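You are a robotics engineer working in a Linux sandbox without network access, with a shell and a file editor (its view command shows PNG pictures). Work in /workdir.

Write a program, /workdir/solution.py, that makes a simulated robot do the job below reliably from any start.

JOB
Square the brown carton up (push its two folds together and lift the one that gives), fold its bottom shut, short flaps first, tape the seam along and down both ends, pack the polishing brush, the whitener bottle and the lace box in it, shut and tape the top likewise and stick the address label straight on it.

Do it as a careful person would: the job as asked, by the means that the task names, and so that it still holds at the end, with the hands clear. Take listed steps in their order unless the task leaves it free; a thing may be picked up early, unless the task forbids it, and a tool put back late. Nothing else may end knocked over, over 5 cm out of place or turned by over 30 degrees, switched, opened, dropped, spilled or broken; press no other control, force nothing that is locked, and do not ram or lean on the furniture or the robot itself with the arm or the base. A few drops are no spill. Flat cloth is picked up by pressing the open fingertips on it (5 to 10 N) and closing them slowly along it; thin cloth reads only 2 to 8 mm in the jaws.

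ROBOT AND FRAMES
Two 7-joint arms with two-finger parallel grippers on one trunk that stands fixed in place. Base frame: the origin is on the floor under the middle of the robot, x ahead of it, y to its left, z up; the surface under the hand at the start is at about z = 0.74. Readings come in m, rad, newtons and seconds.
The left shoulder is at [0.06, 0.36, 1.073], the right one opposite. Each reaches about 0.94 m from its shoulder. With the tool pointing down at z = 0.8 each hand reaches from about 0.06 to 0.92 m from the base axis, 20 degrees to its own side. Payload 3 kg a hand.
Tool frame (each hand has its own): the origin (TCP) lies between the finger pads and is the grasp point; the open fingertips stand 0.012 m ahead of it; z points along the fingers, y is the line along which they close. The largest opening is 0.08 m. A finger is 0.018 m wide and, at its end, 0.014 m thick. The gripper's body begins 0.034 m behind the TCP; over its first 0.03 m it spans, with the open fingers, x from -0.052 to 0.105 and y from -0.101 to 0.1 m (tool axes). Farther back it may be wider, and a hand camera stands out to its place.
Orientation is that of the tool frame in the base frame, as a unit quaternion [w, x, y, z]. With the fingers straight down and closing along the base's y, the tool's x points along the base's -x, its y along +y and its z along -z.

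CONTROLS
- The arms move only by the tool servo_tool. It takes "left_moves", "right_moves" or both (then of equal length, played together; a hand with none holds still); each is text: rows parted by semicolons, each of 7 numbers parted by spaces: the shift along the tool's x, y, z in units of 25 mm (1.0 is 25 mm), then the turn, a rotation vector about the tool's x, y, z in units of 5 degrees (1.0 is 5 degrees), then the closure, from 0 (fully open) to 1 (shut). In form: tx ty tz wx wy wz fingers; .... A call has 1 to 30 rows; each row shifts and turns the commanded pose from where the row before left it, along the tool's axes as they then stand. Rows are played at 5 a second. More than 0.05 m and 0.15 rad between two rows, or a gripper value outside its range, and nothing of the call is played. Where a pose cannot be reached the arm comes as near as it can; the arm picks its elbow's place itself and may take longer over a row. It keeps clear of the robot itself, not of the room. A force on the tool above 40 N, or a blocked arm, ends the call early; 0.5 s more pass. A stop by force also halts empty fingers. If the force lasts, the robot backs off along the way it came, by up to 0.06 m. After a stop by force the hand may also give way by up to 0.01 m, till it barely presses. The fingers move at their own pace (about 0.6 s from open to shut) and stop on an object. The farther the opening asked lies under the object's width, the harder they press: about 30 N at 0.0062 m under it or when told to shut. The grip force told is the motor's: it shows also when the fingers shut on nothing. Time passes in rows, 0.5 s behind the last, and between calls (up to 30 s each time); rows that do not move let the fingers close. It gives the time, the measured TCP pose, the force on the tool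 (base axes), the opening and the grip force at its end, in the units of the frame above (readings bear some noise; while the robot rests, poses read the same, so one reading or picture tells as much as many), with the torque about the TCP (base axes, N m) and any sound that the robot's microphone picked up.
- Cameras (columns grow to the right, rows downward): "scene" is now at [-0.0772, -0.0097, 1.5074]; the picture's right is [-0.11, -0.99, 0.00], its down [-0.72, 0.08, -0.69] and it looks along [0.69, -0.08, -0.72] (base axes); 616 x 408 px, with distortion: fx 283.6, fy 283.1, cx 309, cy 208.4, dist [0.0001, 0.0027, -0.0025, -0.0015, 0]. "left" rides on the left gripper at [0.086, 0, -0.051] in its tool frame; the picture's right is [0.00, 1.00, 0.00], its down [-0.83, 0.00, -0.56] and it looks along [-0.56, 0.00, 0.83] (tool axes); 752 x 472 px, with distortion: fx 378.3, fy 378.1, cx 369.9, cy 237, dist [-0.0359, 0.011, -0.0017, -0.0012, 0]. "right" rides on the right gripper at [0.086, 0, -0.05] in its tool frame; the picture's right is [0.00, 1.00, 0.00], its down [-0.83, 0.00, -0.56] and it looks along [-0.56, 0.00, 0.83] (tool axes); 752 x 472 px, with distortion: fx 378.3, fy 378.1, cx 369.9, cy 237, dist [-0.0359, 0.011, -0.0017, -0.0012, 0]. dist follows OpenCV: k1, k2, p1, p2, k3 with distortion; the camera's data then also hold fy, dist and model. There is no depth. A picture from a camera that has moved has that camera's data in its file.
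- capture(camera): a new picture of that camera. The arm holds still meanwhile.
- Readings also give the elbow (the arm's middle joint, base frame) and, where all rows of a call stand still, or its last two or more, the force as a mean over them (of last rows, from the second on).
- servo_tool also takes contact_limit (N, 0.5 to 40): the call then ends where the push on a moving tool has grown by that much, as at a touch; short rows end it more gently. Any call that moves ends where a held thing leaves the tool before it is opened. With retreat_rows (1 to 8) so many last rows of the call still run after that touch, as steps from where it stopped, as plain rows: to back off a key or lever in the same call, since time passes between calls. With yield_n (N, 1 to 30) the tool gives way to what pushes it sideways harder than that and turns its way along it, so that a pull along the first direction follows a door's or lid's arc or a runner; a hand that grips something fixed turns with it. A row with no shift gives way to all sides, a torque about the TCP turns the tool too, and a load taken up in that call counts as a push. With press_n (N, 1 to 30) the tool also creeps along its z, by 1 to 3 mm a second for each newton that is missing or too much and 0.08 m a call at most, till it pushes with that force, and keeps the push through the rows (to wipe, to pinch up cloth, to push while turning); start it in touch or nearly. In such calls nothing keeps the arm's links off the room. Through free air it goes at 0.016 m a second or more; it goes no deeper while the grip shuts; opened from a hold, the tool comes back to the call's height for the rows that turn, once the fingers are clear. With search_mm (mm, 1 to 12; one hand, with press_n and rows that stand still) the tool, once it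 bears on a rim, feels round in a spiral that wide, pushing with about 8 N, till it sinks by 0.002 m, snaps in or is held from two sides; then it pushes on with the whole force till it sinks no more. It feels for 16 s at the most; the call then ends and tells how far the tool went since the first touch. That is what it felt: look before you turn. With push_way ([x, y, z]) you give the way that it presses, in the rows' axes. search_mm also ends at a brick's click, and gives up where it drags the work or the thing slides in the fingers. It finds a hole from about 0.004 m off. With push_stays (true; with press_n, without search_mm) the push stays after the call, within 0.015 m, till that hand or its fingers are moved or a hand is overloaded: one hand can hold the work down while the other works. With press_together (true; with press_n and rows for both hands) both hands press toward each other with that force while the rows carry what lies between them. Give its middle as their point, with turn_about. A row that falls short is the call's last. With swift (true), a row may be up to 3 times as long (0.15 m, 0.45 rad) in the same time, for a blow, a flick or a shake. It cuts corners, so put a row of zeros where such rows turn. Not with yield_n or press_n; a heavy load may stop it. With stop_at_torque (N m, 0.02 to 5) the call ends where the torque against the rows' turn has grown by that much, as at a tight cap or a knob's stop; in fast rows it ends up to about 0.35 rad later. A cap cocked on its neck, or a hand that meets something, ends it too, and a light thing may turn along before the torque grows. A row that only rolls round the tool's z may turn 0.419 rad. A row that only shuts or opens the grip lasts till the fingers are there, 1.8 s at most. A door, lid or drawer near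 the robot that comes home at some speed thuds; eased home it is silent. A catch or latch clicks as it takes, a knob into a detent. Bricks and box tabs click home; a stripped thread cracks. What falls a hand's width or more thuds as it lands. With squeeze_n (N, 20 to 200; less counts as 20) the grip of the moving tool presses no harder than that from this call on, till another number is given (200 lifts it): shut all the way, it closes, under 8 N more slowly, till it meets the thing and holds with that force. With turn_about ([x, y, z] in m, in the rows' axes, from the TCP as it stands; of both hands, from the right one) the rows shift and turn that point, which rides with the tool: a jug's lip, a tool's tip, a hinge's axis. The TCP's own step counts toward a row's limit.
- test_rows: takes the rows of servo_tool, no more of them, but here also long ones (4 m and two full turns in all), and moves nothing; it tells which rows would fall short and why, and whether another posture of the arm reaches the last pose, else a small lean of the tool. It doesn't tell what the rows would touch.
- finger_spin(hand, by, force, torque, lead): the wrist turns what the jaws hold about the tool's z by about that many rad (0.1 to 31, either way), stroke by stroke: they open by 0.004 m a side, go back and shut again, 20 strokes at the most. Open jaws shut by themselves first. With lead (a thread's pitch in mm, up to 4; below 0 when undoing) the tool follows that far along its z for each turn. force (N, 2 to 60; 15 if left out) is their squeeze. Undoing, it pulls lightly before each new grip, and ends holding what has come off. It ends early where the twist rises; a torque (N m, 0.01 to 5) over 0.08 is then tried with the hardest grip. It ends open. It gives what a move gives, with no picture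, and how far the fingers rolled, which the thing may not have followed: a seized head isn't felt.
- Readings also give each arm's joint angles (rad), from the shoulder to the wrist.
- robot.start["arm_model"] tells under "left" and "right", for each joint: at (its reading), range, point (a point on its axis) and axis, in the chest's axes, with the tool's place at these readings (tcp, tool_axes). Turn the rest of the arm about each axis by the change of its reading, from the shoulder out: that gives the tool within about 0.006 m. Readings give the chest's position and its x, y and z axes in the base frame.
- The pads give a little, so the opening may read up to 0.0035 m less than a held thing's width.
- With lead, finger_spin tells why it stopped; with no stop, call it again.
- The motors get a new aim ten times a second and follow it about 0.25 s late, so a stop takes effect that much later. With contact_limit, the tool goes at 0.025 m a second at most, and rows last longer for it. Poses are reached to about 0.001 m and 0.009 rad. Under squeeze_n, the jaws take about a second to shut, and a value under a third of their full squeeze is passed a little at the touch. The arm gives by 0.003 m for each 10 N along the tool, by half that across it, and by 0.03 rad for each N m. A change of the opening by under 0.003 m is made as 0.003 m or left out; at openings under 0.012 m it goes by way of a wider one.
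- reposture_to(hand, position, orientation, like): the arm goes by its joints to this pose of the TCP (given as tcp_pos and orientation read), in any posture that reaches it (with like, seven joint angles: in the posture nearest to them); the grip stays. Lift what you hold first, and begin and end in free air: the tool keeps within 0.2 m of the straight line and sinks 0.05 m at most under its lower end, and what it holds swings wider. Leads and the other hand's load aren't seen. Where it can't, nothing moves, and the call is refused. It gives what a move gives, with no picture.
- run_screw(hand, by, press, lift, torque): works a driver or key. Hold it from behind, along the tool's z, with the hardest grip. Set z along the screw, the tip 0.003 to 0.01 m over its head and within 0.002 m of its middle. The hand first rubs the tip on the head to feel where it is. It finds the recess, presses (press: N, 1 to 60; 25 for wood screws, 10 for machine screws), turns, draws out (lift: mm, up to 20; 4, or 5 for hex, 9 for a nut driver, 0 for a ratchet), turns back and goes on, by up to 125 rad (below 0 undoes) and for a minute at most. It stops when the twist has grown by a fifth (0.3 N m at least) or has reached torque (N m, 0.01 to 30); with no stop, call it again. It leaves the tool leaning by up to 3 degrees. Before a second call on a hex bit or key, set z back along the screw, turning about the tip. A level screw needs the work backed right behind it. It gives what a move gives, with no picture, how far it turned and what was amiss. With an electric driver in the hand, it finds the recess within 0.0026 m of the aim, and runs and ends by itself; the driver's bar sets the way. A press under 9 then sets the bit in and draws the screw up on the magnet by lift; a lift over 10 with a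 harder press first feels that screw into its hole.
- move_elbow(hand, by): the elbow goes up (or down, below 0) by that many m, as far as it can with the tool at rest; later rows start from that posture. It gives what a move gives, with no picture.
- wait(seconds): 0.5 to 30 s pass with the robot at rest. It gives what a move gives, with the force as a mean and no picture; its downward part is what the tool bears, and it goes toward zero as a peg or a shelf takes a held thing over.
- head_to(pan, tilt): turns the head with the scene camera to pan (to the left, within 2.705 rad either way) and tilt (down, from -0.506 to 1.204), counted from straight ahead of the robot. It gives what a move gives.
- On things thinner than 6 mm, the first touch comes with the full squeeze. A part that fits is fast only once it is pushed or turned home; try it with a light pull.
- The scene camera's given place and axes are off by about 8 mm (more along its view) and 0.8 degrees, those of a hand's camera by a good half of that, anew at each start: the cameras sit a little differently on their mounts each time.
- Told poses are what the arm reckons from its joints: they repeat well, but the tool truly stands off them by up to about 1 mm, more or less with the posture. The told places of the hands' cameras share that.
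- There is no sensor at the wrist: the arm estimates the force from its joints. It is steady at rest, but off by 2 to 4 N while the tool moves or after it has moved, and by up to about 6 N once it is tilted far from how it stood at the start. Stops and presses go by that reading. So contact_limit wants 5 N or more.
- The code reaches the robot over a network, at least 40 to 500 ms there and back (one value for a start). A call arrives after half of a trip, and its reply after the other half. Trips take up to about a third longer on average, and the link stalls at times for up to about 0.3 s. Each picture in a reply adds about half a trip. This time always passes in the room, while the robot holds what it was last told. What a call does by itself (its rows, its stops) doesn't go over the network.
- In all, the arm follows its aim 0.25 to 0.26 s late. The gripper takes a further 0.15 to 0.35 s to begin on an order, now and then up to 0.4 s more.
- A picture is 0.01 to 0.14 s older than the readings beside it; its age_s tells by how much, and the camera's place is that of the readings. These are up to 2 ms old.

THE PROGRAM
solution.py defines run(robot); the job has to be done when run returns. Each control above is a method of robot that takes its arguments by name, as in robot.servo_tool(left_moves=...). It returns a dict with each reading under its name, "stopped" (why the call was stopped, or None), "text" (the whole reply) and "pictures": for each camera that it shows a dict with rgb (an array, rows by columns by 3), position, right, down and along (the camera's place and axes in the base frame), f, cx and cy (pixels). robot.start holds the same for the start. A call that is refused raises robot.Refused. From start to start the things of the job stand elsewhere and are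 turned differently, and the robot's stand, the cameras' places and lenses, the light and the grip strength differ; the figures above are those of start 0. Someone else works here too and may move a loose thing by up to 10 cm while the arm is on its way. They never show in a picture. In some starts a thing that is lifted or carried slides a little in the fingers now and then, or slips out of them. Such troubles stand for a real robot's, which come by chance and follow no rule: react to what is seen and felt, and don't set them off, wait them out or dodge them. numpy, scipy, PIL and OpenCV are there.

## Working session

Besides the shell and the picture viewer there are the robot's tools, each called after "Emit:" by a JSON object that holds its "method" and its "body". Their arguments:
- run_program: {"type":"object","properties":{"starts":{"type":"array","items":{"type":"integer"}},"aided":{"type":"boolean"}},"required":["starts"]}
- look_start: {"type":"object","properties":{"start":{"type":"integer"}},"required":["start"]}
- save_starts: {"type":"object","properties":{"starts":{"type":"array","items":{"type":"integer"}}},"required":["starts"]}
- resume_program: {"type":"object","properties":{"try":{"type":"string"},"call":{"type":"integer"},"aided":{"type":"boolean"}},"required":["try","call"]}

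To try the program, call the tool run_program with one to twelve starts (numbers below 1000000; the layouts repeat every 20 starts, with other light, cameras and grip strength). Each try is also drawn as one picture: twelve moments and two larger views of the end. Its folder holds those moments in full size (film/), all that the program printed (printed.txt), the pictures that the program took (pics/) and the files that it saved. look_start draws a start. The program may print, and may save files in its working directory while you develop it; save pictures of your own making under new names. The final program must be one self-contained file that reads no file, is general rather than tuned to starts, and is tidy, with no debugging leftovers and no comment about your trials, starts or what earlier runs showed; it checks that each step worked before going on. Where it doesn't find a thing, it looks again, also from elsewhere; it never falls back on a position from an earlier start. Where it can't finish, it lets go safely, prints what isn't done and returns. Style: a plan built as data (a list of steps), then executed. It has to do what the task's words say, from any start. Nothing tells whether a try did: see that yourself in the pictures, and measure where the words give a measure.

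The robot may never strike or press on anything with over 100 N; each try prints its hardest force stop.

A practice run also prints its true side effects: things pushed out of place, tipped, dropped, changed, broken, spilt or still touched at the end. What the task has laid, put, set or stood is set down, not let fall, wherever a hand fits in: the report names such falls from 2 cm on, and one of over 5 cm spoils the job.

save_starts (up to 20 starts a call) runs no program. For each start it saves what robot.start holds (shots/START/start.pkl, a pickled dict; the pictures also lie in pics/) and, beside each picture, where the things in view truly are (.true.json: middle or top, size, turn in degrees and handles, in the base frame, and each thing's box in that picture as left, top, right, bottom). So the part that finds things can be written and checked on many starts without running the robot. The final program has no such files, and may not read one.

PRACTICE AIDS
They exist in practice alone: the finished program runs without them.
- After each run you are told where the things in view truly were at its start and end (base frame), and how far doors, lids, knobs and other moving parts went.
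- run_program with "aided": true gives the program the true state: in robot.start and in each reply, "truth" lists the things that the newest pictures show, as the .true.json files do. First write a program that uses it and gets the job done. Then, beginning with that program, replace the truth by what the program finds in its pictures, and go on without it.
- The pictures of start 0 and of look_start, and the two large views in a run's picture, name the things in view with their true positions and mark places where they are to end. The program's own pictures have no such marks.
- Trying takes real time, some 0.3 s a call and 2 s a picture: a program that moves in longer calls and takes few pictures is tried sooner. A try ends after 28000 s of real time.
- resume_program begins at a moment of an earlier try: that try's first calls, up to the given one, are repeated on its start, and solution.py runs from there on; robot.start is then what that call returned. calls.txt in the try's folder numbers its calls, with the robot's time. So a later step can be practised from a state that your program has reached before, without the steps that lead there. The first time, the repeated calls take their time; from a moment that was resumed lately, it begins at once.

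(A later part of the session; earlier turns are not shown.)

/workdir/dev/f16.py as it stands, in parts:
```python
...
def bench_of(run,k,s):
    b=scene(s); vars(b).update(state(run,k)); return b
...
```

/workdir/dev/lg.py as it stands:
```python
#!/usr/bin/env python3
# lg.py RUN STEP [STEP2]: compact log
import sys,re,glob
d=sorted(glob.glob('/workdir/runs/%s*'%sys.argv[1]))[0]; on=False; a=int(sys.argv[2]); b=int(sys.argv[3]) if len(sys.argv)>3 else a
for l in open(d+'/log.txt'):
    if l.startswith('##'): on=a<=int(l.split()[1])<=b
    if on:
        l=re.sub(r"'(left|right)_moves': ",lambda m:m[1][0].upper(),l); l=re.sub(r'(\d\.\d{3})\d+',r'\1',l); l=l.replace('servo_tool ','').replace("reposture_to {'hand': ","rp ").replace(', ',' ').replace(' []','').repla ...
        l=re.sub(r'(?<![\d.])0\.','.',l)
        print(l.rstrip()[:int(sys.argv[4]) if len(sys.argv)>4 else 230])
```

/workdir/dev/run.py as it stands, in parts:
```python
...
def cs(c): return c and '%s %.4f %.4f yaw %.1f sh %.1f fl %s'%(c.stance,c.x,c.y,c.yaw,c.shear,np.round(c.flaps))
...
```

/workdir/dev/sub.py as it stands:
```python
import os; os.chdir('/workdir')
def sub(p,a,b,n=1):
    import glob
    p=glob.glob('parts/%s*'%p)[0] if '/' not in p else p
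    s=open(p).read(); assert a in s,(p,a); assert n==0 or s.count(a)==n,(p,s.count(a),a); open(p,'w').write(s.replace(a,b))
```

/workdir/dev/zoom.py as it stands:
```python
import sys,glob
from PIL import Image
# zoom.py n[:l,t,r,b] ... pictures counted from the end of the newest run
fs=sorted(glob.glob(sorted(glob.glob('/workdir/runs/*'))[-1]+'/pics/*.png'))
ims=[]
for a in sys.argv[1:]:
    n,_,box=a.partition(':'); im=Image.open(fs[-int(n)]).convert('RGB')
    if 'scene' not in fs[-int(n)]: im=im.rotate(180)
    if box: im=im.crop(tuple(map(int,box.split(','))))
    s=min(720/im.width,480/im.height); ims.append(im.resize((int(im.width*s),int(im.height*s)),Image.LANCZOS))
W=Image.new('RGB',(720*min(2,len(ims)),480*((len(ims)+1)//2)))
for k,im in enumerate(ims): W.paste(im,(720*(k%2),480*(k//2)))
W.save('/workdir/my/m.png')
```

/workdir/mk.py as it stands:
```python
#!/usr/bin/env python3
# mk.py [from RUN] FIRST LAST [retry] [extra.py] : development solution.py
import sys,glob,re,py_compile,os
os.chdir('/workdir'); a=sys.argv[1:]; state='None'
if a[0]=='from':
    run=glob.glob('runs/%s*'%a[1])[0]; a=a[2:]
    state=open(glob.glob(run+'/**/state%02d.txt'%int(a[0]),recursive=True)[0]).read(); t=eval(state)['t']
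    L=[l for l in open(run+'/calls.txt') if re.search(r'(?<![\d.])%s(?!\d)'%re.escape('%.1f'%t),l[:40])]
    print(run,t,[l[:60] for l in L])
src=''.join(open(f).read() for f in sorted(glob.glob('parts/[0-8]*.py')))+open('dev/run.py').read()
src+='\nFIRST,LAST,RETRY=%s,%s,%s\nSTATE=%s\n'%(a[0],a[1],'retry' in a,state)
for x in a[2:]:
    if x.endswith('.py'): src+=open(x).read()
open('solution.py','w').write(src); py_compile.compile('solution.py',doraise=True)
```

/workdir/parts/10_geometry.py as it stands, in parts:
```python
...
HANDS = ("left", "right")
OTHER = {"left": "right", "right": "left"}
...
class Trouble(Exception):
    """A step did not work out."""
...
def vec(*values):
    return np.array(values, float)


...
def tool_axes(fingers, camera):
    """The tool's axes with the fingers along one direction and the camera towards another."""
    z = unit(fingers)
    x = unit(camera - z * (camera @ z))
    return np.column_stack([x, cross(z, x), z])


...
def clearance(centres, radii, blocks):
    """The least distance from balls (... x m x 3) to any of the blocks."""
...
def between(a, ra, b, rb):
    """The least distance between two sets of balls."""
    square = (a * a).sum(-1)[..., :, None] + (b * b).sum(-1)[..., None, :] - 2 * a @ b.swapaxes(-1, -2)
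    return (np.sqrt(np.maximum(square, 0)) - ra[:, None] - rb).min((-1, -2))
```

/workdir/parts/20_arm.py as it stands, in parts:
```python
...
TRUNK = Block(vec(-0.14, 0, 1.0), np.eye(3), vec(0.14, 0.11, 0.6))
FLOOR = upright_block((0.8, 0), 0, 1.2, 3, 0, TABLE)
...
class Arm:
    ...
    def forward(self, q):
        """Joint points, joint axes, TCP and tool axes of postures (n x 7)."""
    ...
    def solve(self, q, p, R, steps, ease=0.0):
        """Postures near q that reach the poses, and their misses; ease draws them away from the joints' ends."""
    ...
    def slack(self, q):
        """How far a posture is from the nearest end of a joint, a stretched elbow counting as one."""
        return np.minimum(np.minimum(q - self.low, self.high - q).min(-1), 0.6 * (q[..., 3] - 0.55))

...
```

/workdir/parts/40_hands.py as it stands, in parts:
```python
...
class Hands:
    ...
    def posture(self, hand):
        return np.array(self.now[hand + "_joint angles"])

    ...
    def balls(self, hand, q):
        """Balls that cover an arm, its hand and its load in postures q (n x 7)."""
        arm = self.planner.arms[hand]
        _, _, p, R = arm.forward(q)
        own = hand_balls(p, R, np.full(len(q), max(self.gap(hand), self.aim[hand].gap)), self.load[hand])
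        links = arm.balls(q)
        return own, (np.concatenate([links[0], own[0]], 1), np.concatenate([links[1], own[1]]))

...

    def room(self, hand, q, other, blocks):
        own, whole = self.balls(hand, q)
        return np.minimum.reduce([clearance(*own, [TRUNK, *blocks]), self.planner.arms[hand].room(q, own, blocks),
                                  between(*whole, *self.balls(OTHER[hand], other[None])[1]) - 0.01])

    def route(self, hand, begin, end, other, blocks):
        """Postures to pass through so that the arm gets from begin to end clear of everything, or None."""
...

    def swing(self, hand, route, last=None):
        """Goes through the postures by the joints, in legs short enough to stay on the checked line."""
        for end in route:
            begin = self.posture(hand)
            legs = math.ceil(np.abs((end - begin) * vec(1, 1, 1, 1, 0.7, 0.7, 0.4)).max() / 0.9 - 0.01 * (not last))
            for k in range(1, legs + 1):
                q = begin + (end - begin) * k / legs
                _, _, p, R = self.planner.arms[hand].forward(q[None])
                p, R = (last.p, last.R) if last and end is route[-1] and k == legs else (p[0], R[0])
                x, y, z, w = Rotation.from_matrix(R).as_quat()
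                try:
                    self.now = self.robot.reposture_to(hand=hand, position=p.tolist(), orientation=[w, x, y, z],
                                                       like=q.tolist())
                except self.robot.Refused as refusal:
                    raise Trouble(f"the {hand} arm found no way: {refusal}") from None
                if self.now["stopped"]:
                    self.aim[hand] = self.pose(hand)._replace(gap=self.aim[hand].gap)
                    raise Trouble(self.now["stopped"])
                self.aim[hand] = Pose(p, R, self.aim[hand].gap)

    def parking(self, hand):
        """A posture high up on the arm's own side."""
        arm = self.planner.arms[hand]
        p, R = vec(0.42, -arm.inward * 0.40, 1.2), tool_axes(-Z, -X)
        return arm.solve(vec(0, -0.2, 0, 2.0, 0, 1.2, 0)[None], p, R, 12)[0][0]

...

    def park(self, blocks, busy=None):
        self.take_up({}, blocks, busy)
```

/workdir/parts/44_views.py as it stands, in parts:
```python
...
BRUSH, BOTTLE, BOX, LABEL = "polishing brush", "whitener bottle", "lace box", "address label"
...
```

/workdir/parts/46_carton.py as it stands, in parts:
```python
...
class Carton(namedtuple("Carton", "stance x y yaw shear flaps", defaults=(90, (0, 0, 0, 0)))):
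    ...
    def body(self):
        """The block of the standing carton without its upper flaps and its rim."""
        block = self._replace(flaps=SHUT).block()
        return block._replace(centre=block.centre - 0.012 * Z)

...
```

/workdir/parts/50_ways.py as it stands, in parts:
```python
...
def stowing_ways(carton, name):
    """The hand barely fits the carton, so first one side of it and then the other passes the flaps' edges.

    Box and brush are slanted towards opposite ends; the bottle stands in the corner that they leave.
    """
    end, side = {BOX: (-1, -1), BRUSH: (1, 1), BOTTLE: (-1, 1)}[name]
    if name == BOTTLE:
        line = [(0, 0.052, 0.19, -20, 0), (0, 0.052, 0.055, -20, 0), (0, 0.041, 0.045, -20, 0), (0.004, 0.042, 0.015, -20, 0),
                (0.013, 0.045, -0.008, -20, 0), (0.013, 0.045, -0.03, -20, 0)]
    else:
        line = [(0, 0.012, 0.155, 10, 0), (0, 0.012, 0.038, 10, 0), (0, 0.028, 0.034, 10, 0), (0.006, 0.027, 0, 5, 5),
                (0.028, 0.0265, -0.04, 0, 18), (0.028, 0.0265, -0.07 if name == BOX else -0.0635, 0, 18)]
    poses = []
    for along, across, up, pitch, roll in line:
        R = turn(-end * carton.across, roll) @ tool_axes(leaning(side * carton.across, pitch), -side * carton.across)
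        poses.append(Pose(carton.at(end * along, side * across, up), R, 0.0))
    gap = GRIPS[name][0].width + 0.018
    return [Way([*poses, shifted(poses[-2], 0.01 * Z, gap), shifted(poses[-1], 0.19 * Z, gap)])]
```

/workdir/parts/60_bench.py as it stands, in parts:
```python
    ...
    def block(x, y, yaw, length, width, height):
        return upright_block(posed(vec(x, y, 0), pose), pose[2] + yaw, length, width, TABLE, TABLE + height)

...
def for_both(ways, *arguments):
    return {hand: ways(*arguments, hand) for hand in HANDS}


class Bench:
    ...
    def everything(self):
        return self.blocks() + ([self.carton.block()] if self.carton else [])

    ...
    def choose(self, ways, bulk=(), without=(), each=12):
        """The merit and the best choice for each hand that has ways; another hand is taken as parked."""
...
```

View /workdir/my/m.png

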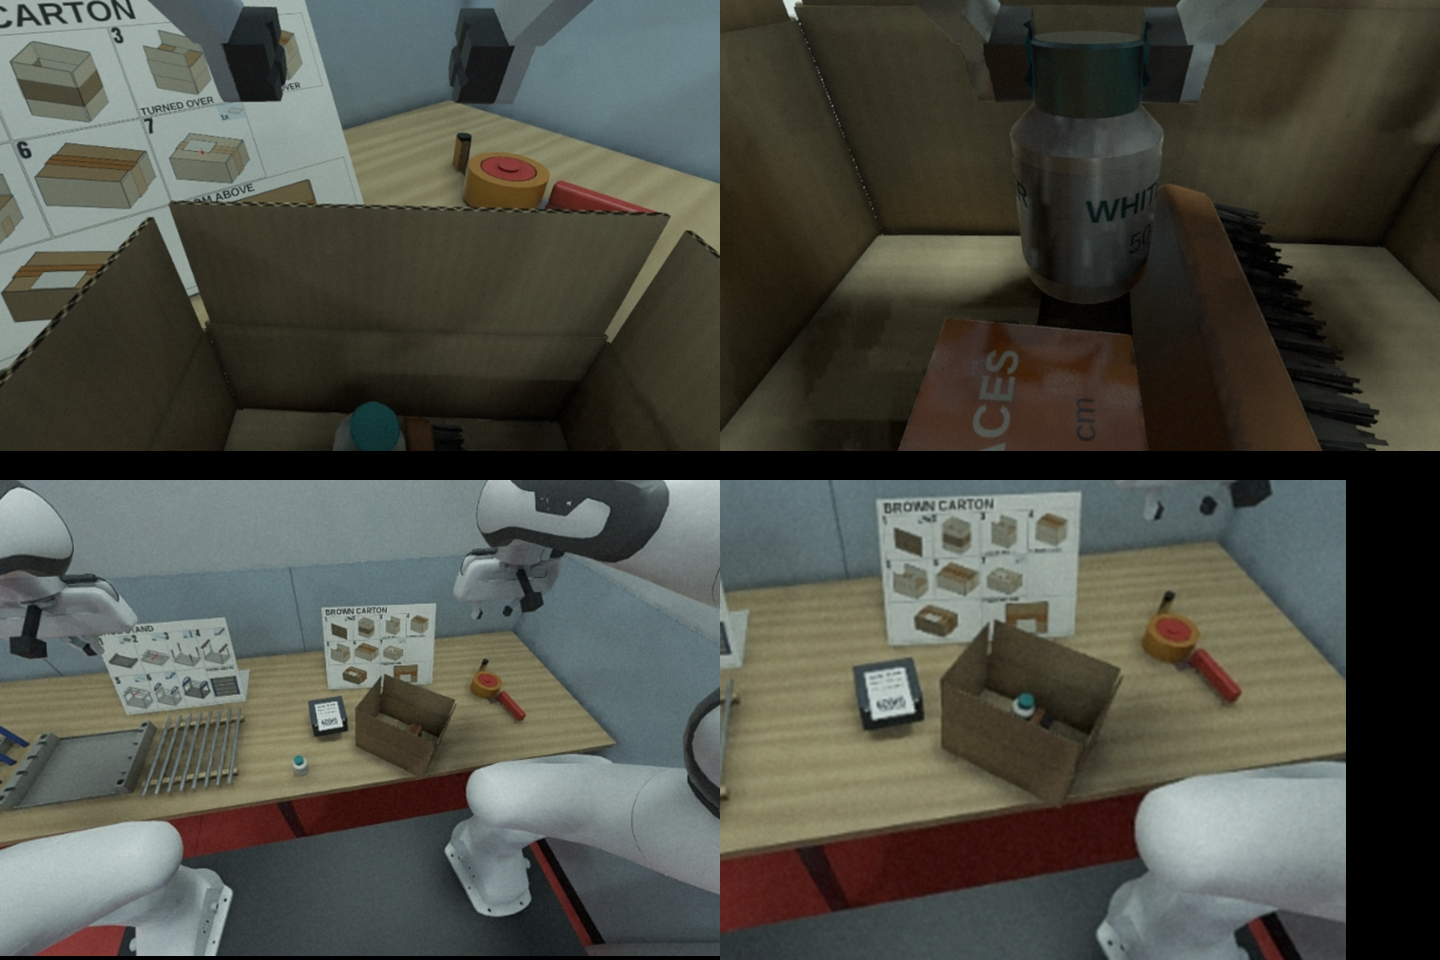

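```bash
cd /workdir && python3 dev/zoom.py 10 9 && python3 dev/lg.py 053 13 13 200 | tail -14
```

```text
748.6 rp 'right'} l p[.419 .399 1.200] F[.4 .8 .9] g.0/32 r p[.358 .031 1.051] F[-1.4 1.0 -.8] g42.1/18
751.1 rp 'right'} l p[.419 .399 1.200] F[.2 .0 .6] g.0/32 r p[.425 -.113 1.027] F[-.6 1.5 -1.6] g42.1/18
753.6 rp 'right'} l p[.42 .399 1.200] F[.7 .2 1.5] g.0/32 r p[.428 -.247 .998] F[-.3 .3 -2.0] g42.1/18
754.9 {R3} l p[.419 .399 1.200] F[.6 .1 1.5] g.0/32 r p[.428 -.247 .999] F[-.1 .6 -1.6] g42.1/18
754.9 capture 'scene'} [.356 -.184 .792] 50.0/90 LW=90 BBF=90 LBF=92 RBF=91
754.9 capture 'right'} [.356 -.184 .792] 50.0/90 LW=90 BBF=90 FBF=90 LBF=92 RBF=91
763.0 {R30} l p[.419 .399 1.200] F[.6 1.2 .9] g.0/32 r p[.422 -.278 .803] F[-.4 1.2 .3] g42.1/18
763.0 capture 'right'} [.356 -.184 .792] 50.0/90 BBF=90 LBF=92 LW=90 FBF=90 RBF=91
766.8 {R13 'contact_limit': 8} l p[.419 .399 1.200] F[.6 .7 .4] g.0/32 r p[.421 -.278 .779] F[-.1 .2 -1.3] g42.1/18
768.5 {R4 'squeeze_n': 200} l p[.419 .399 1.200] F[.6 .7 .4] g.0/31 r p[.421 -.278 .78] F[.0 -.7 -.2] g60.1/0
772.6 {R17} l p[.419 .399 1.200] F[.4 .1 .6] g.0/32 r p[.421 -.279 .969] F[1.3 1.1 -2.3] g60.1/0
772.6 capture 'right'} [.356 -.184 .792] 50.0/90 LW=90 LBF=90 BBF=90 FBF=90
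775.6 rp 'right'} l p[.419 .399 1.200] F[.8 .7 .7] g.0/32 r p[.419 -.400 1.200] F[.0 -.5 -.6] g60.1/0
775.6 capture 'scene'} [.356 -.184 .792] 50.0/90 LW=90
```

View /workdir/my/m.png

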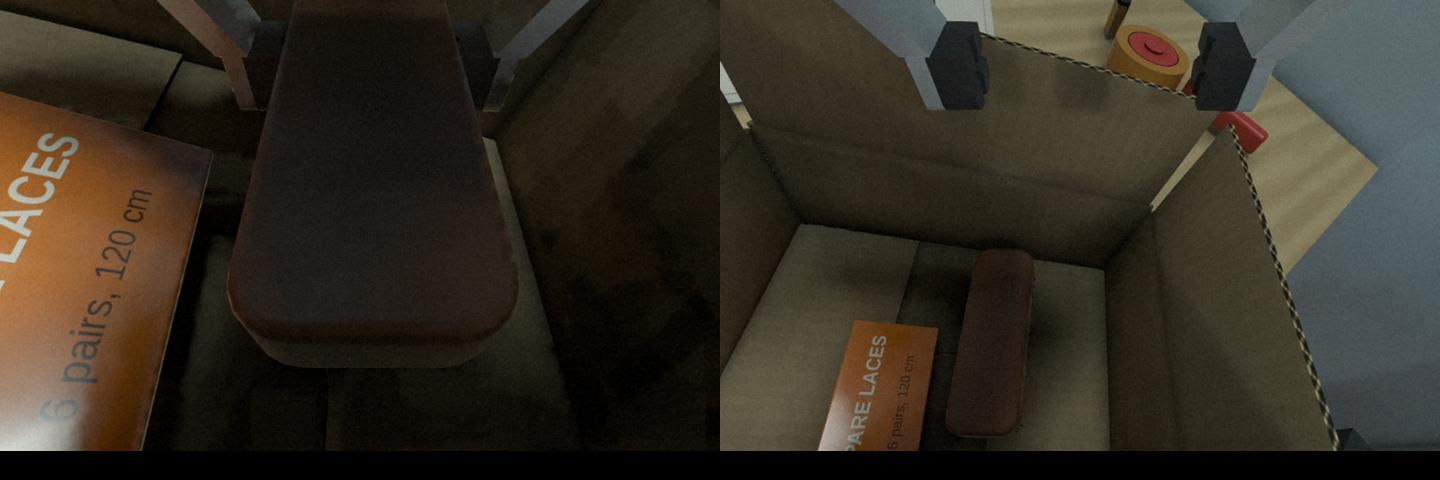

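```bash
cd /workdir && python3 - <<'E'
exec(open('dev/sub.py').read())
sub('50','''(0.004, 0.042, 0.015, -20, 0),
                (0.013, 0.045, -0.008, -20, 0), (0.013, 0.045, -0.03, -20, 0)]''','''(0.013, 0.042, 0.02, -20, 0),
                (0.015, 0.045, -0.008, -20, 0), (0.015, 0.045, -0.03, -20, 0)]''')
sub('50','''                (0.028, 0.0265, -0.04, 0, 18), (0.028, 0.0265, -0.07 if name == BOX else -0.0635, 0, 18)]''','''                (0.036, 0.0265, -0.04, 0, 20), (0.036, 0.0265, -0.07 if name == BOX else -0.0635, 0, 20)]''')
E
./mk.py from 050 13 17
```

```text
runs/050_start5 708.1 ['296 708.1 s reposture_to\n']
```

Emit:
{"method": "resume_program", "body": {"try": "050_start5", "call": 297, "aided": true}}

```text
start 5: the program ran to its end; ended at 846 s after 66 calls; force stops 1, the hardest at 63 N; side effects: wj carton front top is still touched; wj carton right top is still touched; picture: runs/054_start5/film.png
truly, at the start (base frame, m): brown carton middle [0.514, -0.248, 0.742], turned -89.0 degrees; polishing brush middle [0.385, -0.021, 0.759], turned -164.0 degrees; brown carton inside top [0.469, -0.249, 0.828], turned -89.0 degrees; whitener bottle middle [0.37, 0.09, 0.775], turned -24.0 degrees; lace box middle [0.462, 0.131, 0.755], turned 178.0 degrees; address label middle [0.523, -0.015, 0.815], turned -87.0 degrees; label feeder middle [0.549, -0.013, 0.777], turned -87.0 degrees; brown carton back bottom flap middle [0.423, -0.42, 0.752], turned to 0.0 degrees (shut 90.0, open 0.0); brown carton front bottom flap middle [0.42, -0.25, 0.742], turned to 0.0 degrees (shut 90.0, open 0.0); brown carton left bottom flap middle [0.423, -0.215, 0.749], turned to 0.0 degrees (shut 90.0, open 0.0); brown carton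 back wall middle [0.517, -0.418, 0.752], turned to 178.0 degrees (shut 90.0, open 0.0); brown carton left wall middle [0.513, -0.213, 0.749], turned to 2.0 degrees (shut 90.0, open 0.0); brown carton back top flap middle [0.61, -0.416, 0.752], turned to 0.0 degrees (shut 90.0, open 0.0); brown carton front top flap middle [0.608, -0.247, 0.742], turned to 0.0 degrees (shut 90.0, open 0.0); brown carton left top flap middle [0.603, -0.212, 0.749], turned to 0.0 degrees (shut 90.0, open 0.0); steel rod middle [0.505, 0.302, 0.762], turned 0.0 degrees
truly, at the end (base frame, m): brown carton middle [0.281, -0.375, 0.792], turned 55.0 degrees; polishing brush middle [0.328, -0.43, 0.765], turned -69.0 degrees; whitener bottle middle [0.392, -0.432, 0.765], turned 175.0 degrees; address label middle [0.523, -0.015, 0.815], turned -87.0 degrees; brown carton front top flap middle [0.282, -0.376, 0.886], turned to 1.5 degrees (shut 90.0, open 0.0); brown carton right top flap middle [0.424, -0.323, 0.882], turned to -4.2 degrees (shut 90.0, open 0.0); brown carton right wall middle [0.423, -0.326, 0.792], turned to 89.6 degrees (shut 90.0, open 0.0); brown carton right bottom flap middle [0.398, -0.361, 0.746], turned to 90.0 degrees (shut 90.0, open 0.0); label feeder middle [0.549, -0.013, 0.777], turned -87.0 degrees; brown carton back top flap middle [0.425, -0.475, 0.886], turned to -1.3 degrees (shut 90.0, open 0.0); brown carton left top flap middle [0.282, -0.525, 0.882], turned to -1.2 degrees (shut 90.0, open 0.0); brown carton back wall middle [0.424, -0.475, 0.792], turned to 90.4 degrees (shut 90.0, open 0.0); brown carton back bottom flap middle [0.388, -0.45, 0.742], turned to 90.3 degrees (shut 90.0, open 0.0); brown carton left bottom flap middle [0.307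, -0.489, 0.746], turned to 90.0 degrees (shut 90.0, open 0.0); brown carton left wall middle [0.282, -0.525, 0.792], turned to 89.6 degrees (shut 90.0, open 0.0); leaflet middle [0.798, -0.245, 0.873], turned -96.0 degrees
truly, parts that move: brown carton back bottom flap turns from 90 (shut) to 0 (open) degrees: 0 at the start, 0 to 90.3 on the way, 90.3 at the end; brown carton front bottom flap turns from 90 (shut) to 0 (open) degrees: 0 at the start, 0 to 90.4 on the way, 90.3 at the end; brown carton left bottom flap turns from 90 (shut) to 0 (open) degrees: 0 at the start, 0 to 91.6 on the way, 90 at the end; brown carton back wall turns from 90 (shut) to 0 (open) degrees: 178 at the start, 90.4 to 178 on the way, 90.4 at the end; brown carton left wall turns from 90 (shut) to 0 (open) degrees: 2 at the start, 2 to 89.6 on the way, 89.6 at the end; brown carton back top flap turns from 90 (shut) to 0 (open) degrees: 0 at the start, -1.5 to 0.8 on the way, -1.3 at the end; brown carton front top flap turns from 90 (shut) to 0 (open) degrees: 0 at the start, -1.5 to 1.6 on the way, 1.5 at the end; brown carton left top flap turns from 90 (shut) to 0 (open) degrees: 0 at the start, -1.2 to 0 on the way, -1.2 at the end
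polishing brush seen [ 0.002 -0.002 -0.101] 0.9805853740355586 0.9910037265391917
13 pack the polishing bru t=777 real 63 cpu 4 upright 0.4201 -0.2400 yaw -130.2 sh 90.0 fl [-3.  3.  0.  1.] | [0.356, -0.184, 0.792] 50.0/90 LW=90
whitener bottle seen [ 0.002 -0.    -8.32 ] 0.9079581993569131 1.0244063131114505
14 pack the whitener bott t=827 real 44 cpu 3 upright 0.4203 -0.2393 yaw -130.8 sh 90.0 fl [-2.  2.  0.  1.] | [0.356, -0.184, 0.792] 50.0/90 LW=90
FAILED 15 fold the top's short flaps Trouble('stopped in row 13 (left hand): the force on the tool passed its limit at 63 N (the readings are from after the stop); the commanded pose is now the measured one') ['fold_short_flaps:1593', 'play:389', 'follow:376']
15 fold the top's short f t=846 real 13 cpu 0 upright 0.4203 -0.2393 yaw -130.8 sh 90.0 fl [-2. 96.  0. 96.] | [0.281, -0.375, 0.792] 55.0/90 RTF=-4 FBF=90 RBF=90 BBF=90 LBF=90
```

```bash
cd /workdir && python3 dev/lg.py 054 15 15 260; python3 dev/zoom.py 4 2 1; ls runs/054_start5/film
```

```text
## 15 fold the top's short flaps
831.1 rp 'left'} l p[.488 .288 1.102] F[.7 .7 1.2] g45.5/0 r p[.420 -.400 1.2] F[-1.2 .7 .3] g60.1/0
833.1 rp 'left'} l p[.480 .161 .959] F[-.7 .1 1.6] g45.5/0 r p[.420 -.400 1.2] F[-1.5 -.7 .0] g60.1/0
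835.8 rp 'left'} l p[.284 -.371 .977] F[.6 .2 -.1] g45.5/0 r p[.420 -.400 1.199] F[-1.1 .5 .3] g60.1/0
838.9 rp 'right'} l p[.284 -.371 .977] F[.0 1.0 1.2] g45.5/0 r p[.556 -.106 .978] F[-1.8 .8 -1.0] g60.1/0
840.6 {L3 R3} l p[.284 -.371 .977] F[.0 1.1 1.2] g79.6/0 r p[.556 -.106 .977] F[-.8 .4 -.9] g80.1/0
840.6 capture 'scene'} [.25 -.421 .792] 60.0/90 FBF=90 RBF=90 LW=90 BBF=90
842.5 {L3 R3} l p[.283 -.372 .918] F[.3 .9 1.1] g79.6/0 r p[.556 -.106 .918] F[.1 1.8 1.8] g80.1/0
845.8 {L18 R18} l p[.324 -.328 .893] F[-.2 .8 3.0] g79.3/0 r p[.513 -.155 .869] F[-1.5 -.5 .3] g80.1/0 ['stops so far: 1 the hardest at 63 N' 'stopped in row 13 (left hand): the force on the tool passed its limit at 63 N (the readings are from after the stop);
845.8 capture 'scene'} [.281 -.375 .792] 55.0/90 RTF=-4 FBF=90 RBF=90 BBF=90 LBF=90
00_708s.png
01_708s.png
02_714s.png
03_726s.png
04_734s.png
05_755s.png
06_786s.png
07_806s.png
08_828s.png
09_841s.png
10_846s.png
11_846s.png
```

View /workdir/my/m.png

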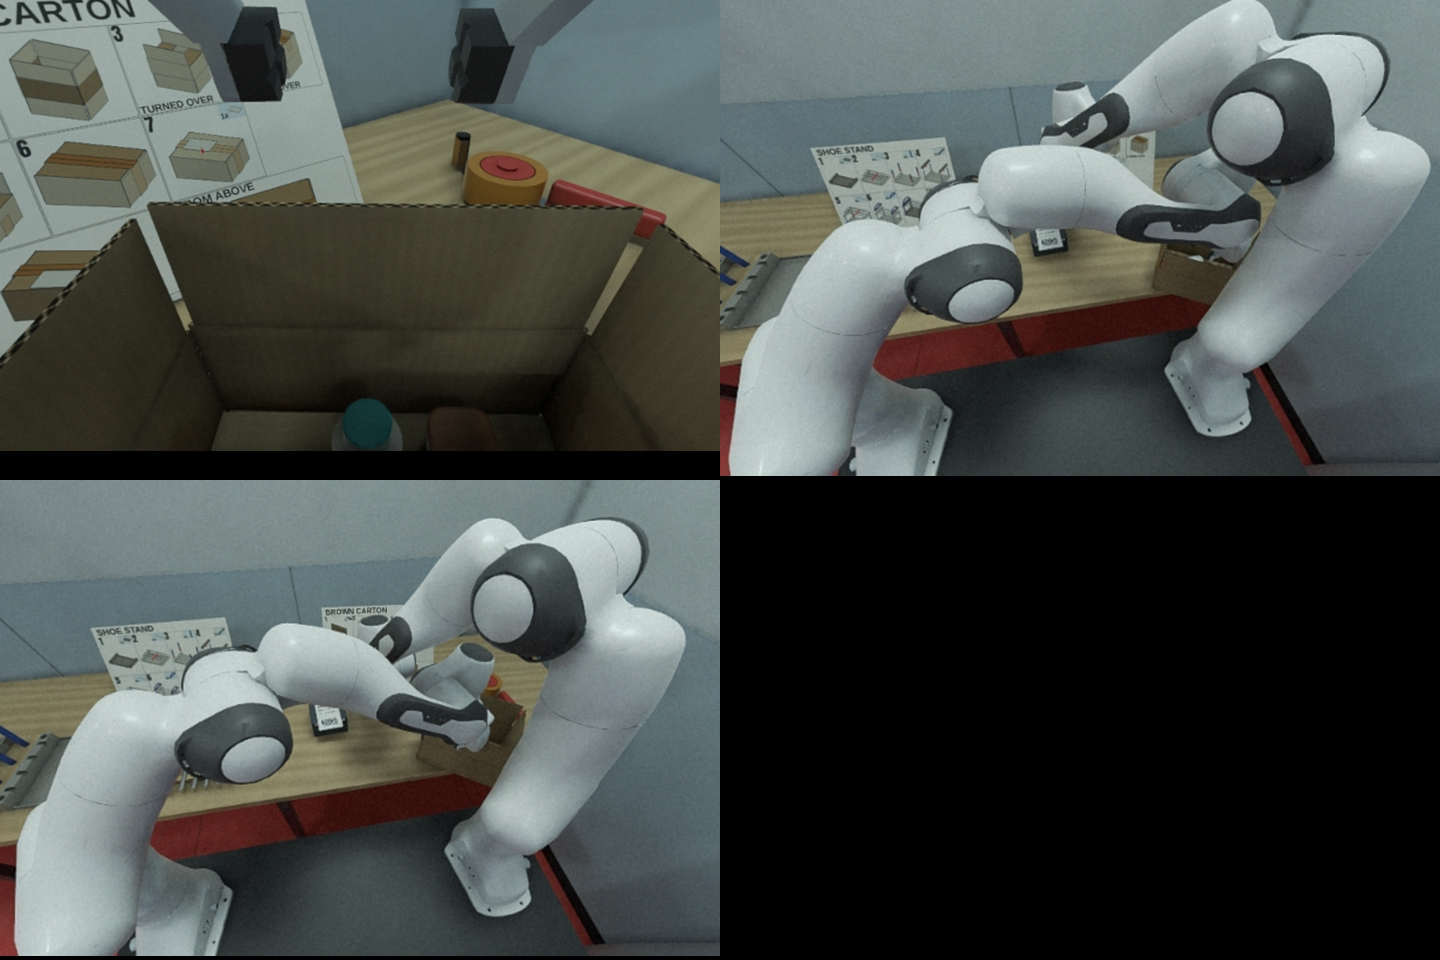

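```bash
cd /workdir && tail -12 runs/054_start5/calls.txt | cut -c1-400; cat > dev/f17.py <<'E'
exec(open('/workdir/dev/f16.py').read().split("if __name__")[0])
b=bench_of('054',15,5); H=b.hands
for h in HANDS:
    H.now[h+'_joint angles']=H.parking(h)
H.now['left_finger_gap']=0.0455; H.now['right_finger_gap']=0.06
H.aim={h:H.aim[h]._replace(gap=H.now[h+'_finger_gap']) for h in HANDS}
carton=b.carton; print(cs(carton), carton.block())
for trial in range(6):
    m,ch=b.choose(for_both(short_flap_ways, carton), bulk=[carton.body()])
    end=ch['left'].postures[0]; blocks=[FLOOR,*b.everything()]
    r=H.route('left',H.parking('left'),end,H.parking('right'),blocks)
    print(m,ch['left'].way.poses[0].p,end,len(r), H.room('left',np.array([end]),H.parking('right'),blocks))
    q0=H.parking('left')
    for q in r:
        line=q0+(q-q0)*np.linspace(0,1,14)[:,None]; p=H.planner.arms['left'].forward(line)[2]
        print('   ',np.round(H.room('left',line,H.parking('right'),blocks)*1000),p[-1]); q0=q
E
python3 dev/f17.py
```

```text
352 825.5 s reposture_to
353 827.4 s reposture_to
354 827.7 s capture
355 831.1 s reposture_to
356 833.1 s reposture_to
357 835.8 s reposture_to
358 838.9 s reposture_to
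359 840.6 s servo_tool
360 840.8 s capture
361 842.5 s servo_tool
362 845.8 s servo_tool
363 846.0 s capture
upright 0.4203 -0.2393 yaw -130.8 sh 90.0 fl [-2.  2.  0.  1.] Block(centre=array([ 0.419, -0.238,  0.836]), axes=array([[-0.654,  0.757,  0.   ],
       [-0.757, -0.654,  0.   ],
       [ 0.   ,  0.   ,  1.   ]]), half=array([0.124, 0.09 , 0.093]))
0.6650314530315803 [ 0.285 -0.372  0.978] [ 1.092  0.841  0.304  1.069 -0.236  1.263 -2.832] 2 [-0.012]
    [124. 124. 124. 124. 124. 124. 121. 118. 115. 113. 111. 107.  98.  88.] [ 0.387 -0.024  1.031]
    [ 88.  70.  52.  36.  23.  14.   9.  10.  14.   5.  -6. -13. -15. -12.] [ 0.285 -0.372  0.978]
0.5616252386029665 [ 0.285 -0.372  0.978] [ 1.241  0.82   0.052  1.074 -0.04   1.249 -2.913] 2 [-0.012]
    [124. 124. 124. 124. 124. 119. 114. 109. 106. 103. 101. 100. 100.  94.] [0.276 0.065 1.024]
    [ 94.  87.  81.  71.  63.  44.  28.  17.  12.  14.   6.  -7. -14. -12.] [ 0.285 -0.372  0.978]
0.7215484311752142 [ 0.285 -0.372  0.978] [ 1.079  0.844  0.326  1.069 -0.254  1.265 -2.825] 2 [-0.012]
    [124. 124. 124. 124. 124. 124. 122. 119. 116. 114. 113. 112. 112. 104.] [0.363 0.069 1.044]
    [104.  99.  92.  85.  79.  66.  52.  42.  37.  19.   4.  -7. -13. -12.] [ 0.285 -0.372  0.978]
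0.6749350059924482 [ 0.285 -0.372  0.978] [ 1.165  0.827  0.179  1.072 -0.138  1.253 -2.872] 2 [-0.012]
    [124. 124. 124. 124. 119. 113. 107. 103. 100.  98.  98.  99.  96. 103.] [0.233 0.003 1.014]
    [103.  87.  69.  47.  36.  36.  23.  13.   9.  11.  10.  -4. -12. -12.] [ 0.285 -0.372  0.978]
0.8152943459185676 [ 0.285 -0.372  0.978] [ 1.109  0.837  0.275  1.07  -0.213  1.26  -2.841] 2 [-0.012]
    [124. 124. 124. 124. 124. 124. 124. 122. 120. 119. 118. 118.  92.  45.] [ 0.502 -0.052  0.945]
    [ 45.  23.   1.  -0.   2.   5.   0. -12. -15.  -8.   5.  -7. -15. -12.] [ 0.285 -0.372  0.978]
0.4844983411044035 [ 0.285 -0.372  0.978] [ 1.231  0.821  0.07   1.074 -0.054  1.249 -2.907] 2 [-0.012]
    [124. 124. 124. 124. 124. 124. 124. 122. 119. 117. 116. 103.  88.  71.] [ 0.432 -0.017  1.019]
    [ 71.  65.  54.  34.  16.   3.  -3.  -3.   4.   7.  -5. -12. -14. -12.] [ 0.285 -0.372  0.978]
```

```bash
cd /workdir && python3 - <<'E'
exec(open('dev/sub.py').read())
s=open('parts/40_hands.py').read()
a=s.index('    def room(self, hand, q, other, blocks):'); b=s.index('    def swing(')
s=s[:a]+'''    def rooms(self, hand, q, other, blocks):
        """For postures (n x 7), the clearance from the robot itself, from the other arm and from each block."""
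        own, whole = self.balls(hand, q)
        return np.column_stack([self.planner.arms[hand].room(q, own, []),
                                between(*whole, *self.balls(OTHER[hand], other[None])[1]) - 0.01,
                                *(clearance(*whole, [block]) for block in (TRUNK, *blocks))])

    def route(self, hand, begin, end, other, blocks):
        """Postures to pass through so that the arm gets from begin to end clear of everything, or None."""
        arm, random = self.planner.arms[hand], self.planner.random
        if np.abs(end - begin).max() < 0.02:
            return [end]
        ends = np.array([begin, end])
        tight = self.rooms(hand, ends, other, blocks)
        if tight[1].min() < -0.0105:
            return None

        def free(a, b, samples=22):
            line = (a[..., None, :] + (b - a)[..., None, :] * np.linspace(0, 1, samples)[:, None]).reshape(-1, 7)
            away = np.linalg.norm((line[:, None] - ends)[..., :6], axis=2)
            needed = np.minimum((tight - 0.004 + 0.015 * away[..., None]).min(1), 0.03)
            return (self.rooms(hand, line, other, blocks) > needed).reshape(-1, samples * tight.shape[1]).all(1)

        if free(begin, end)[0]:
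            return [end]
        for spread in (0.3, 0.6, 0.9):
            vias = begin + (end - begin) * random.uniform(0.1, 0.9, (120, 1)) + random.normal(0, spread, (120, 7))
            vias = vias[arm.slack(vias) > 0.15]
            vias = vias[np.argsort(np.linalg.norm(vias - begin, axis=1) + np.linalg.norm(vias - end, axis=1))]
            vias = vias[free(vias, vias, 1)] if len(vias) else vias
            vias = vias[free(vias, end)] if len(vias) else vias
            vias = vias[free(begin, vias)] if len(vias) else vias
            if len(vias):
                return [vias[0], end]
        return None

'''+s[b:]
open('parts/40_hands.py','w').write(s)
E
grep -n "\.room(" parts/*.py | cut -c1-150; ./mk.py from 054 15 18
```

```text
parts/30_planner.py:59:        room = arm.room(track, (centres[index], radii), [FLOOR, *blocks, *bulk]).min(1)
parts/40_hands.py:114:        return np.column_stack([self.planner.arms[hand].room(q, own, []),
parts/72_square.py:17:    needed = min(0.012, carton.room(blocks) - 0.001)
parts/72_square.py:44:        if goal.room(bench.blocks()) > 0.02 and goal.overhang(bench.edge) < -0.01:
parts/72_square.py:140:    return (c for c in places if c.overhang(bench.edge) < -0.012 and c.room(bench.blocks()) > 0.02)
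parts/72_square.py:155:            if min(c.room(bench.blocks()) for c in path[2:]) < 0.012 or max(c.overhang(bench.edge) for c in path) > 0.01:
parts/74_shut.py:66:    return (c for c in places if c.overhang(bench.edge) < 0.01 and c.room(bench.blocks()) > 0.02)
parts/74_shut.py:74:    if min(c.room(bench.blocks()) for c in path[1:]) < 0.012:
runs/054_start5 827.4 ['353 827.4 s reposture_to\n']
```

Emit:
{"method": "resume_program", "body": {"try": "054_start5", "call": 354, "aided": true}}

```text
start 5: the program ran to its end; ended at 829 s after 1 calls; force stops 0; side effects: none; picture: runs/055_start5/film.png
truly, at the start (base frame, m): brown carton middle [0.514, -0.248, 0.742], turned -89.0 degrees; polishing brush middle [0.385, -0.021, 0.759], turned -164.0 degrees; brown carton inside top [0.469, -0.249, 0.828], turned -89.0 degrees; whitener bottle middle [0.37, 0.09, 0.775], turned -24.0 degrees; lace box middle [0.462, 0.131, 0.755], turned 178.0 degrees; address label middle [0.523, -0.015, 0.815], turned -87.0 degrees; label feeder middle [0.549, -0.013, 0.777], turned -87.0 degrees; brown carton back bottom flap middle [0.423, -0.42, 0.752], turned to 0.0 degrees (shut 90.0, open 0.0); brown carton front bottom flap middle [0.42, -0.25, 0.742], turned to 0.0 degrees (shut 90.0, open 0.0); brown carton left bottom flap middle [0.423, -0.215, 0.749], turned to 0.0 degrees (shut 90.0, open 0.0); brown carton back wall middle [0.517, -0.418, 0.752], turned to 178.0 degrees (shut 90.0, open 0.0); brown carton left wall middle [0.513, -0.213, 0.749], turned to 2.0 degrees (shut 90.0, open 0.0); brown carton back top flap middle [0.61, -0.416, 0.752], turned to 0.0 degrees (shut 90.0, open 0.0); brown carton front top flap middle [0.608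, -0.247, 0.742], turned to 0.0 degrees (shut 90.0, open 0.0); brown carton left top flap middle [0.603, -0.212, 0.749], turned to 0.0 degrees (shut 90.0, open 0.0); steel rod middle [0.505, 0.302, 0.762], turned 0.0 degrees
truly, at the end (base frame, m): brown carton middle [0.356, -0.184, 0.792], turned 50.0 degrees; polishing brush middle [0.4, -0.282, 0.767], turned -40.0 degrees; brown carton inside top [0.422, -0.24, 0.748], turned 50.0 degrees; whitener bottle middle [0.465, -0.259, 0.779], turned 117.0 degrees; lace box middle [0.415, -0.195, 0.762], turned -37.0 degrees; address label middle [0.523, -0.015, 0.815], turned -87.0 degrees; brown carton left top flap middle [0.344, -0.333, 0.882], turned to -1.2 degrees (shut 90.0, open 0.0); brown carton back top flap middle [0.49, -0.296, 0.886], turned to -1.5 degrees (shut 90.0, open 0.0); brown carton front top flap middle [0.355, -0.183, 0.886], turned to -1.5 degrees (shut 90.0, open 0.0); brown carton right top flap middle [0.501, -0.146, 0.882], turned to -0.1 degrees (shut 90.0, open 0.0); brown carton left wall middle [0.344, -0.333, 0.792], turned to 89.6 degrees (shut 90.0, open 0.0); brown carton back wall middle [0.489, -0.295, 0.792], turned to 90.4 degrees (shut 90.0, open 0.0); steel rod middle [0.505, 0.404, 0.762], turned 0.0 degrees; steel rod middle [0.505, 0.37, 0.762], turned 0.0 degrees; steel rod middle [0.505, 0.438, 0.762], turned 0.0 degrees
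truly, parts that move: brown carton back bottom flap turns from 90 (shut) to 0 (open) degrees: 0 at the start, 0 to 90.3 on the way, 90.3 at the end; brown carton front bottom flap turns from 90 (shut) to 0 (open) degrees: 0 at the start, 0 to 90.4 on the way, 90.3 at the end; brown carton left bottom flap turns from 90 (shut) to 0 (open) degrees: 0 at the start, 0 to 91.6 on the way, 90.2 at the end; brown carton back wall turns from 90 (shut) to 0 (open) degrees: 178 at the start, 90.4 to 178 on the way, 90.4 at the end; brown carton left wall turns from 90 (shut) to 0 (open) degrees: 2 at the start, 2 to 89.6 on the way, 89.6 at the end; brown carton back top flap turns from 90 (shut) to 0 (open) degrees: 0 at the start, -1.5 to 0.8 on the way, -1.5 at the end; brown carton front top flap turns from 90 (shut) to 0 (open) degrees: 0 at the start, -1.5 to 0 on the way, -1.5 at the end; brown carton left top flap turns from 90 (shut) to 0 (open) degrees: 0 at the start, -1.2 to 0 on the way, -1.2 at the end
FAILED 15 fold the top's short flaps Trouble('the arms found no free way') ['fold_short_flaps:1594', 'begin:1362', 'take_up:1357', 'take_up:514']
15 fold the top's short f t=828 real 1 cpu 1 upright 0.4203 -0.2393 yaw -130.8 sh 90.0 fl [-2.  2.  0.  1.] | None None/None
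```

```bash
cd /workdir && python3 - <<'E'
exec(open('dev/sub.py').read())
s=open('parts/40_hands.py').read()
a=s.index('        if free(begin, end)[0]:'); b=s.index('    def swing(')
s=s[:a]+'''        if free(begin, end)[0]:
            return [end]
        firsts, lasts = [], []
        for spread in (0.25, 0.5, 0.8):
            vias = begin + (end - begin) * random.uniform(0, 1, (100, 1)) + random.normal(0, spread, (100, 7))
            vias = vias[arm.slack(vias) > 0.12]
            vias = vias[np.argsort(np.linalg.norm(vias - begin, axis=1) + np.linalg.norm(vias - end, axis=1))]
            vias = vias[free(vias, vias, 1)]
            opening, closing = free(begin, vias), free(vias, end)
            if (opening & closing).any():
                return [vias[opening & closing][0], end]
            firsts, lasts = firsts + list(vias[opening]), lasts + list(vias[closing])
        pairs = sorted(itertools.product(firsts, lasts), key=lambda pair: np.linalg.norm(np.diff([begin, *pair, end], axis=0), axis=1).sum())
        pairs = np.array(pairs[:150]).reshape(-1, 2, 7)
        pairs = pairs[free(pairs[:, 0], pairs[:, 1])]
        return [*pairs[0], end] if len(pairs) else None

'''+s[b:]
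a=s.index('    def parking(self, hand):'); b=s.index('    def park(self')
s=s[:a]+'''    def parkings(self, hand):
        """Postures high up on the arm's own side: the usual one, one farther out and one drawn in."""
        arm = self.planner.arms[hand]
        p = np.array([(0.42, 0.4, 1.2), (0.42, 0.6, 1.25), (0.3, 0.5, 1.35)]) * (1, -arm.inward, 1)
        return arm.solve(np.tile(vec(0, -0.2, 0, 2.0, 0, 1.2, 0), (3, 1)), p, tool_axes(-Z, -X), 12)[0]

    def parked_balls(self, hand):
        return self.balls(hand, self.parkings(hand)[:1])[1]

    def take_up(self, choices, blocks, busy=None):
        """Brings the arms, one at a time, to the first postures of their choices. One without parks, unless it is busy."""
        stations = [np.array([self.posture(h)] if h == busy else
                             [self.posture(h), *self.parkings(h), *(choices[h].postures[:1] if h in choices else ())])
                    for h in HANDS]
        goal = tuple(len(own) - 1 if h in choices or h == busy else 1 for h, own in zip(HANDS, stations))

        def effort(a, b):
            return sum(1 + np.linalg.norm(own[i] - own[j]) for own, i, j in zip(stations, a, b) if i != j)

        queue, legs = [(0, 0, (0, 0), (0, 0), 0)], {}
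        while queue and goal not in legs:
            _, spent, before, state, k = heapq.heappop(queue)
            if state in legs:
                continue
            route = legs and self.route(HANDS[k], stations[k][before[k]], stations[k][state[k]],
                                        stations[1 - k][state[1 - k]], [FLOOR, *blocks])
            if route is not None:
                legs[state] = legs[before] + [(HANDS[k], route, state[k] == goal[k])] if legs else []
                for k, own in enumerate(stations):
                    for after in ((*state[:k], i, *state[k + 1:]) for i in range(1, len(own))):
                        far = spent + effort(state, after)
                        heapq.heappush(queue, (far + effort(after, goal), far, state, after, k))
        if goal not in legs:
            raise Trouble("the arms found no free way")
        for hand, route, last in legs[goal]:
            self.swing(hand, route, choices[hand].way.poses[0] if last and hand in choices else None)

'''+s[b:]
open('parts/40_hands.py','w').write(s)
E
cat > dev/f17.py <<'E'
exec(open('/workdir/dev/f16.py').read().split("if __name__")[0])
b=bench_of('054',15,5); H=b.hands
print(H.parkings('left'),H.parkings('right'))
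H.swing=lambda hand,route,last=None: print('   ',hand,[H.planner.arms[hand].forward(q[None])[2][0] for q in route],last is not None)
for h in HANDS:
    H.now[h+'_joint angles']=H.parkings(h)[0]
H.now['left_finger_gap']=0.0455; H.now['right_finger_gap']=0.06
H.aim={h:H.aim[h]._replace(gap=H.now[h+'_finger_gap']) for h in HANDS}
carton=b.carton
for trial in range(6):
    m,ch=b.choose(for_both(short_flap_ways, carton), bulk=[carton.body()]); t=time.time()
    try: H.take_up(ch,b.everything())
    except Trouble as e: print(e)
    print(m,time.time()-t)
E
python3 dev/f17.py; grep -n "parking(" parts/*.py dev/f1[0-5].py | head
```

```text
[[-0.044 -0.624 -0.05   2.331 -0.029  1.434 -0.081]
 [-0.206 -0.411 -0.301  2.015 -0.119  1.521 -0.477]
 [-0.121 -0.765 -0.201  1.997 -0.147  1.896 -0.314]] [[-0.044 -0.624 -0.05   2.331 -0.029  1.434 -0.081]
 [-0.206 -0.411 -0.301  2.015 -0.119  1.521 -0.477]
 [-0.121 -0.765 -0.201  1.997 -0.147  1.896 -0.314]]
    right [array([ 0.42, -0.6 ,  1.25])] False
    left [array([ 0.285, -0.372,  0.978])] True
    right [array([ 0.556, -0.107,  0.978])] True
0.6650314530315803 1.4924547672271729
    right [array([ 0.42, -0.6 ,  1.25])] False
    left [array([ 0.285, -0.372,  0.978])] True
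    right [array([ 0.556, -0.107,  0.978])] True
0.4874005017745788 0.9920167922973633
    right [array([ 0.42, -0.6 ,  1.25])] False
    left [array([ 0.285, -0.372,  0.978])] True
    right [array([ 0.556, -0.107,  0.978])] True
0.6617474098914609 1.3138213157653809
    right [array([ 0.42, -0.6 ,  1.25])] False
    left [array([ 0.285, -0.372,  0.978])] True
    right [array([ 0.556, -0.107,  0.978])] True
0.768435044067401 1.208782434463501
    right [array([ 0.42, -0.6 ,  1.25])] False
    left [array([ 0.285, -0.372,  0.978])] True
    right [array([ 0.556, -0.107,  0.978])] True
0.6161648139420038 1.2979776859283447
    right [array([ 0.42, -0.6 ,  1.25])] False
    left [array([ 0.309, -0.393,  0.978])] True
    right [array([ 0.556, -0.107,  0.978])] True
0.3822468178301217 0.9763436317443848
```

```bash
cd /workdir && ./mk.py from 054 15 17
```

```text
runs/054_start5 827.4 ['353 827.4 s reposture_to\n']
```

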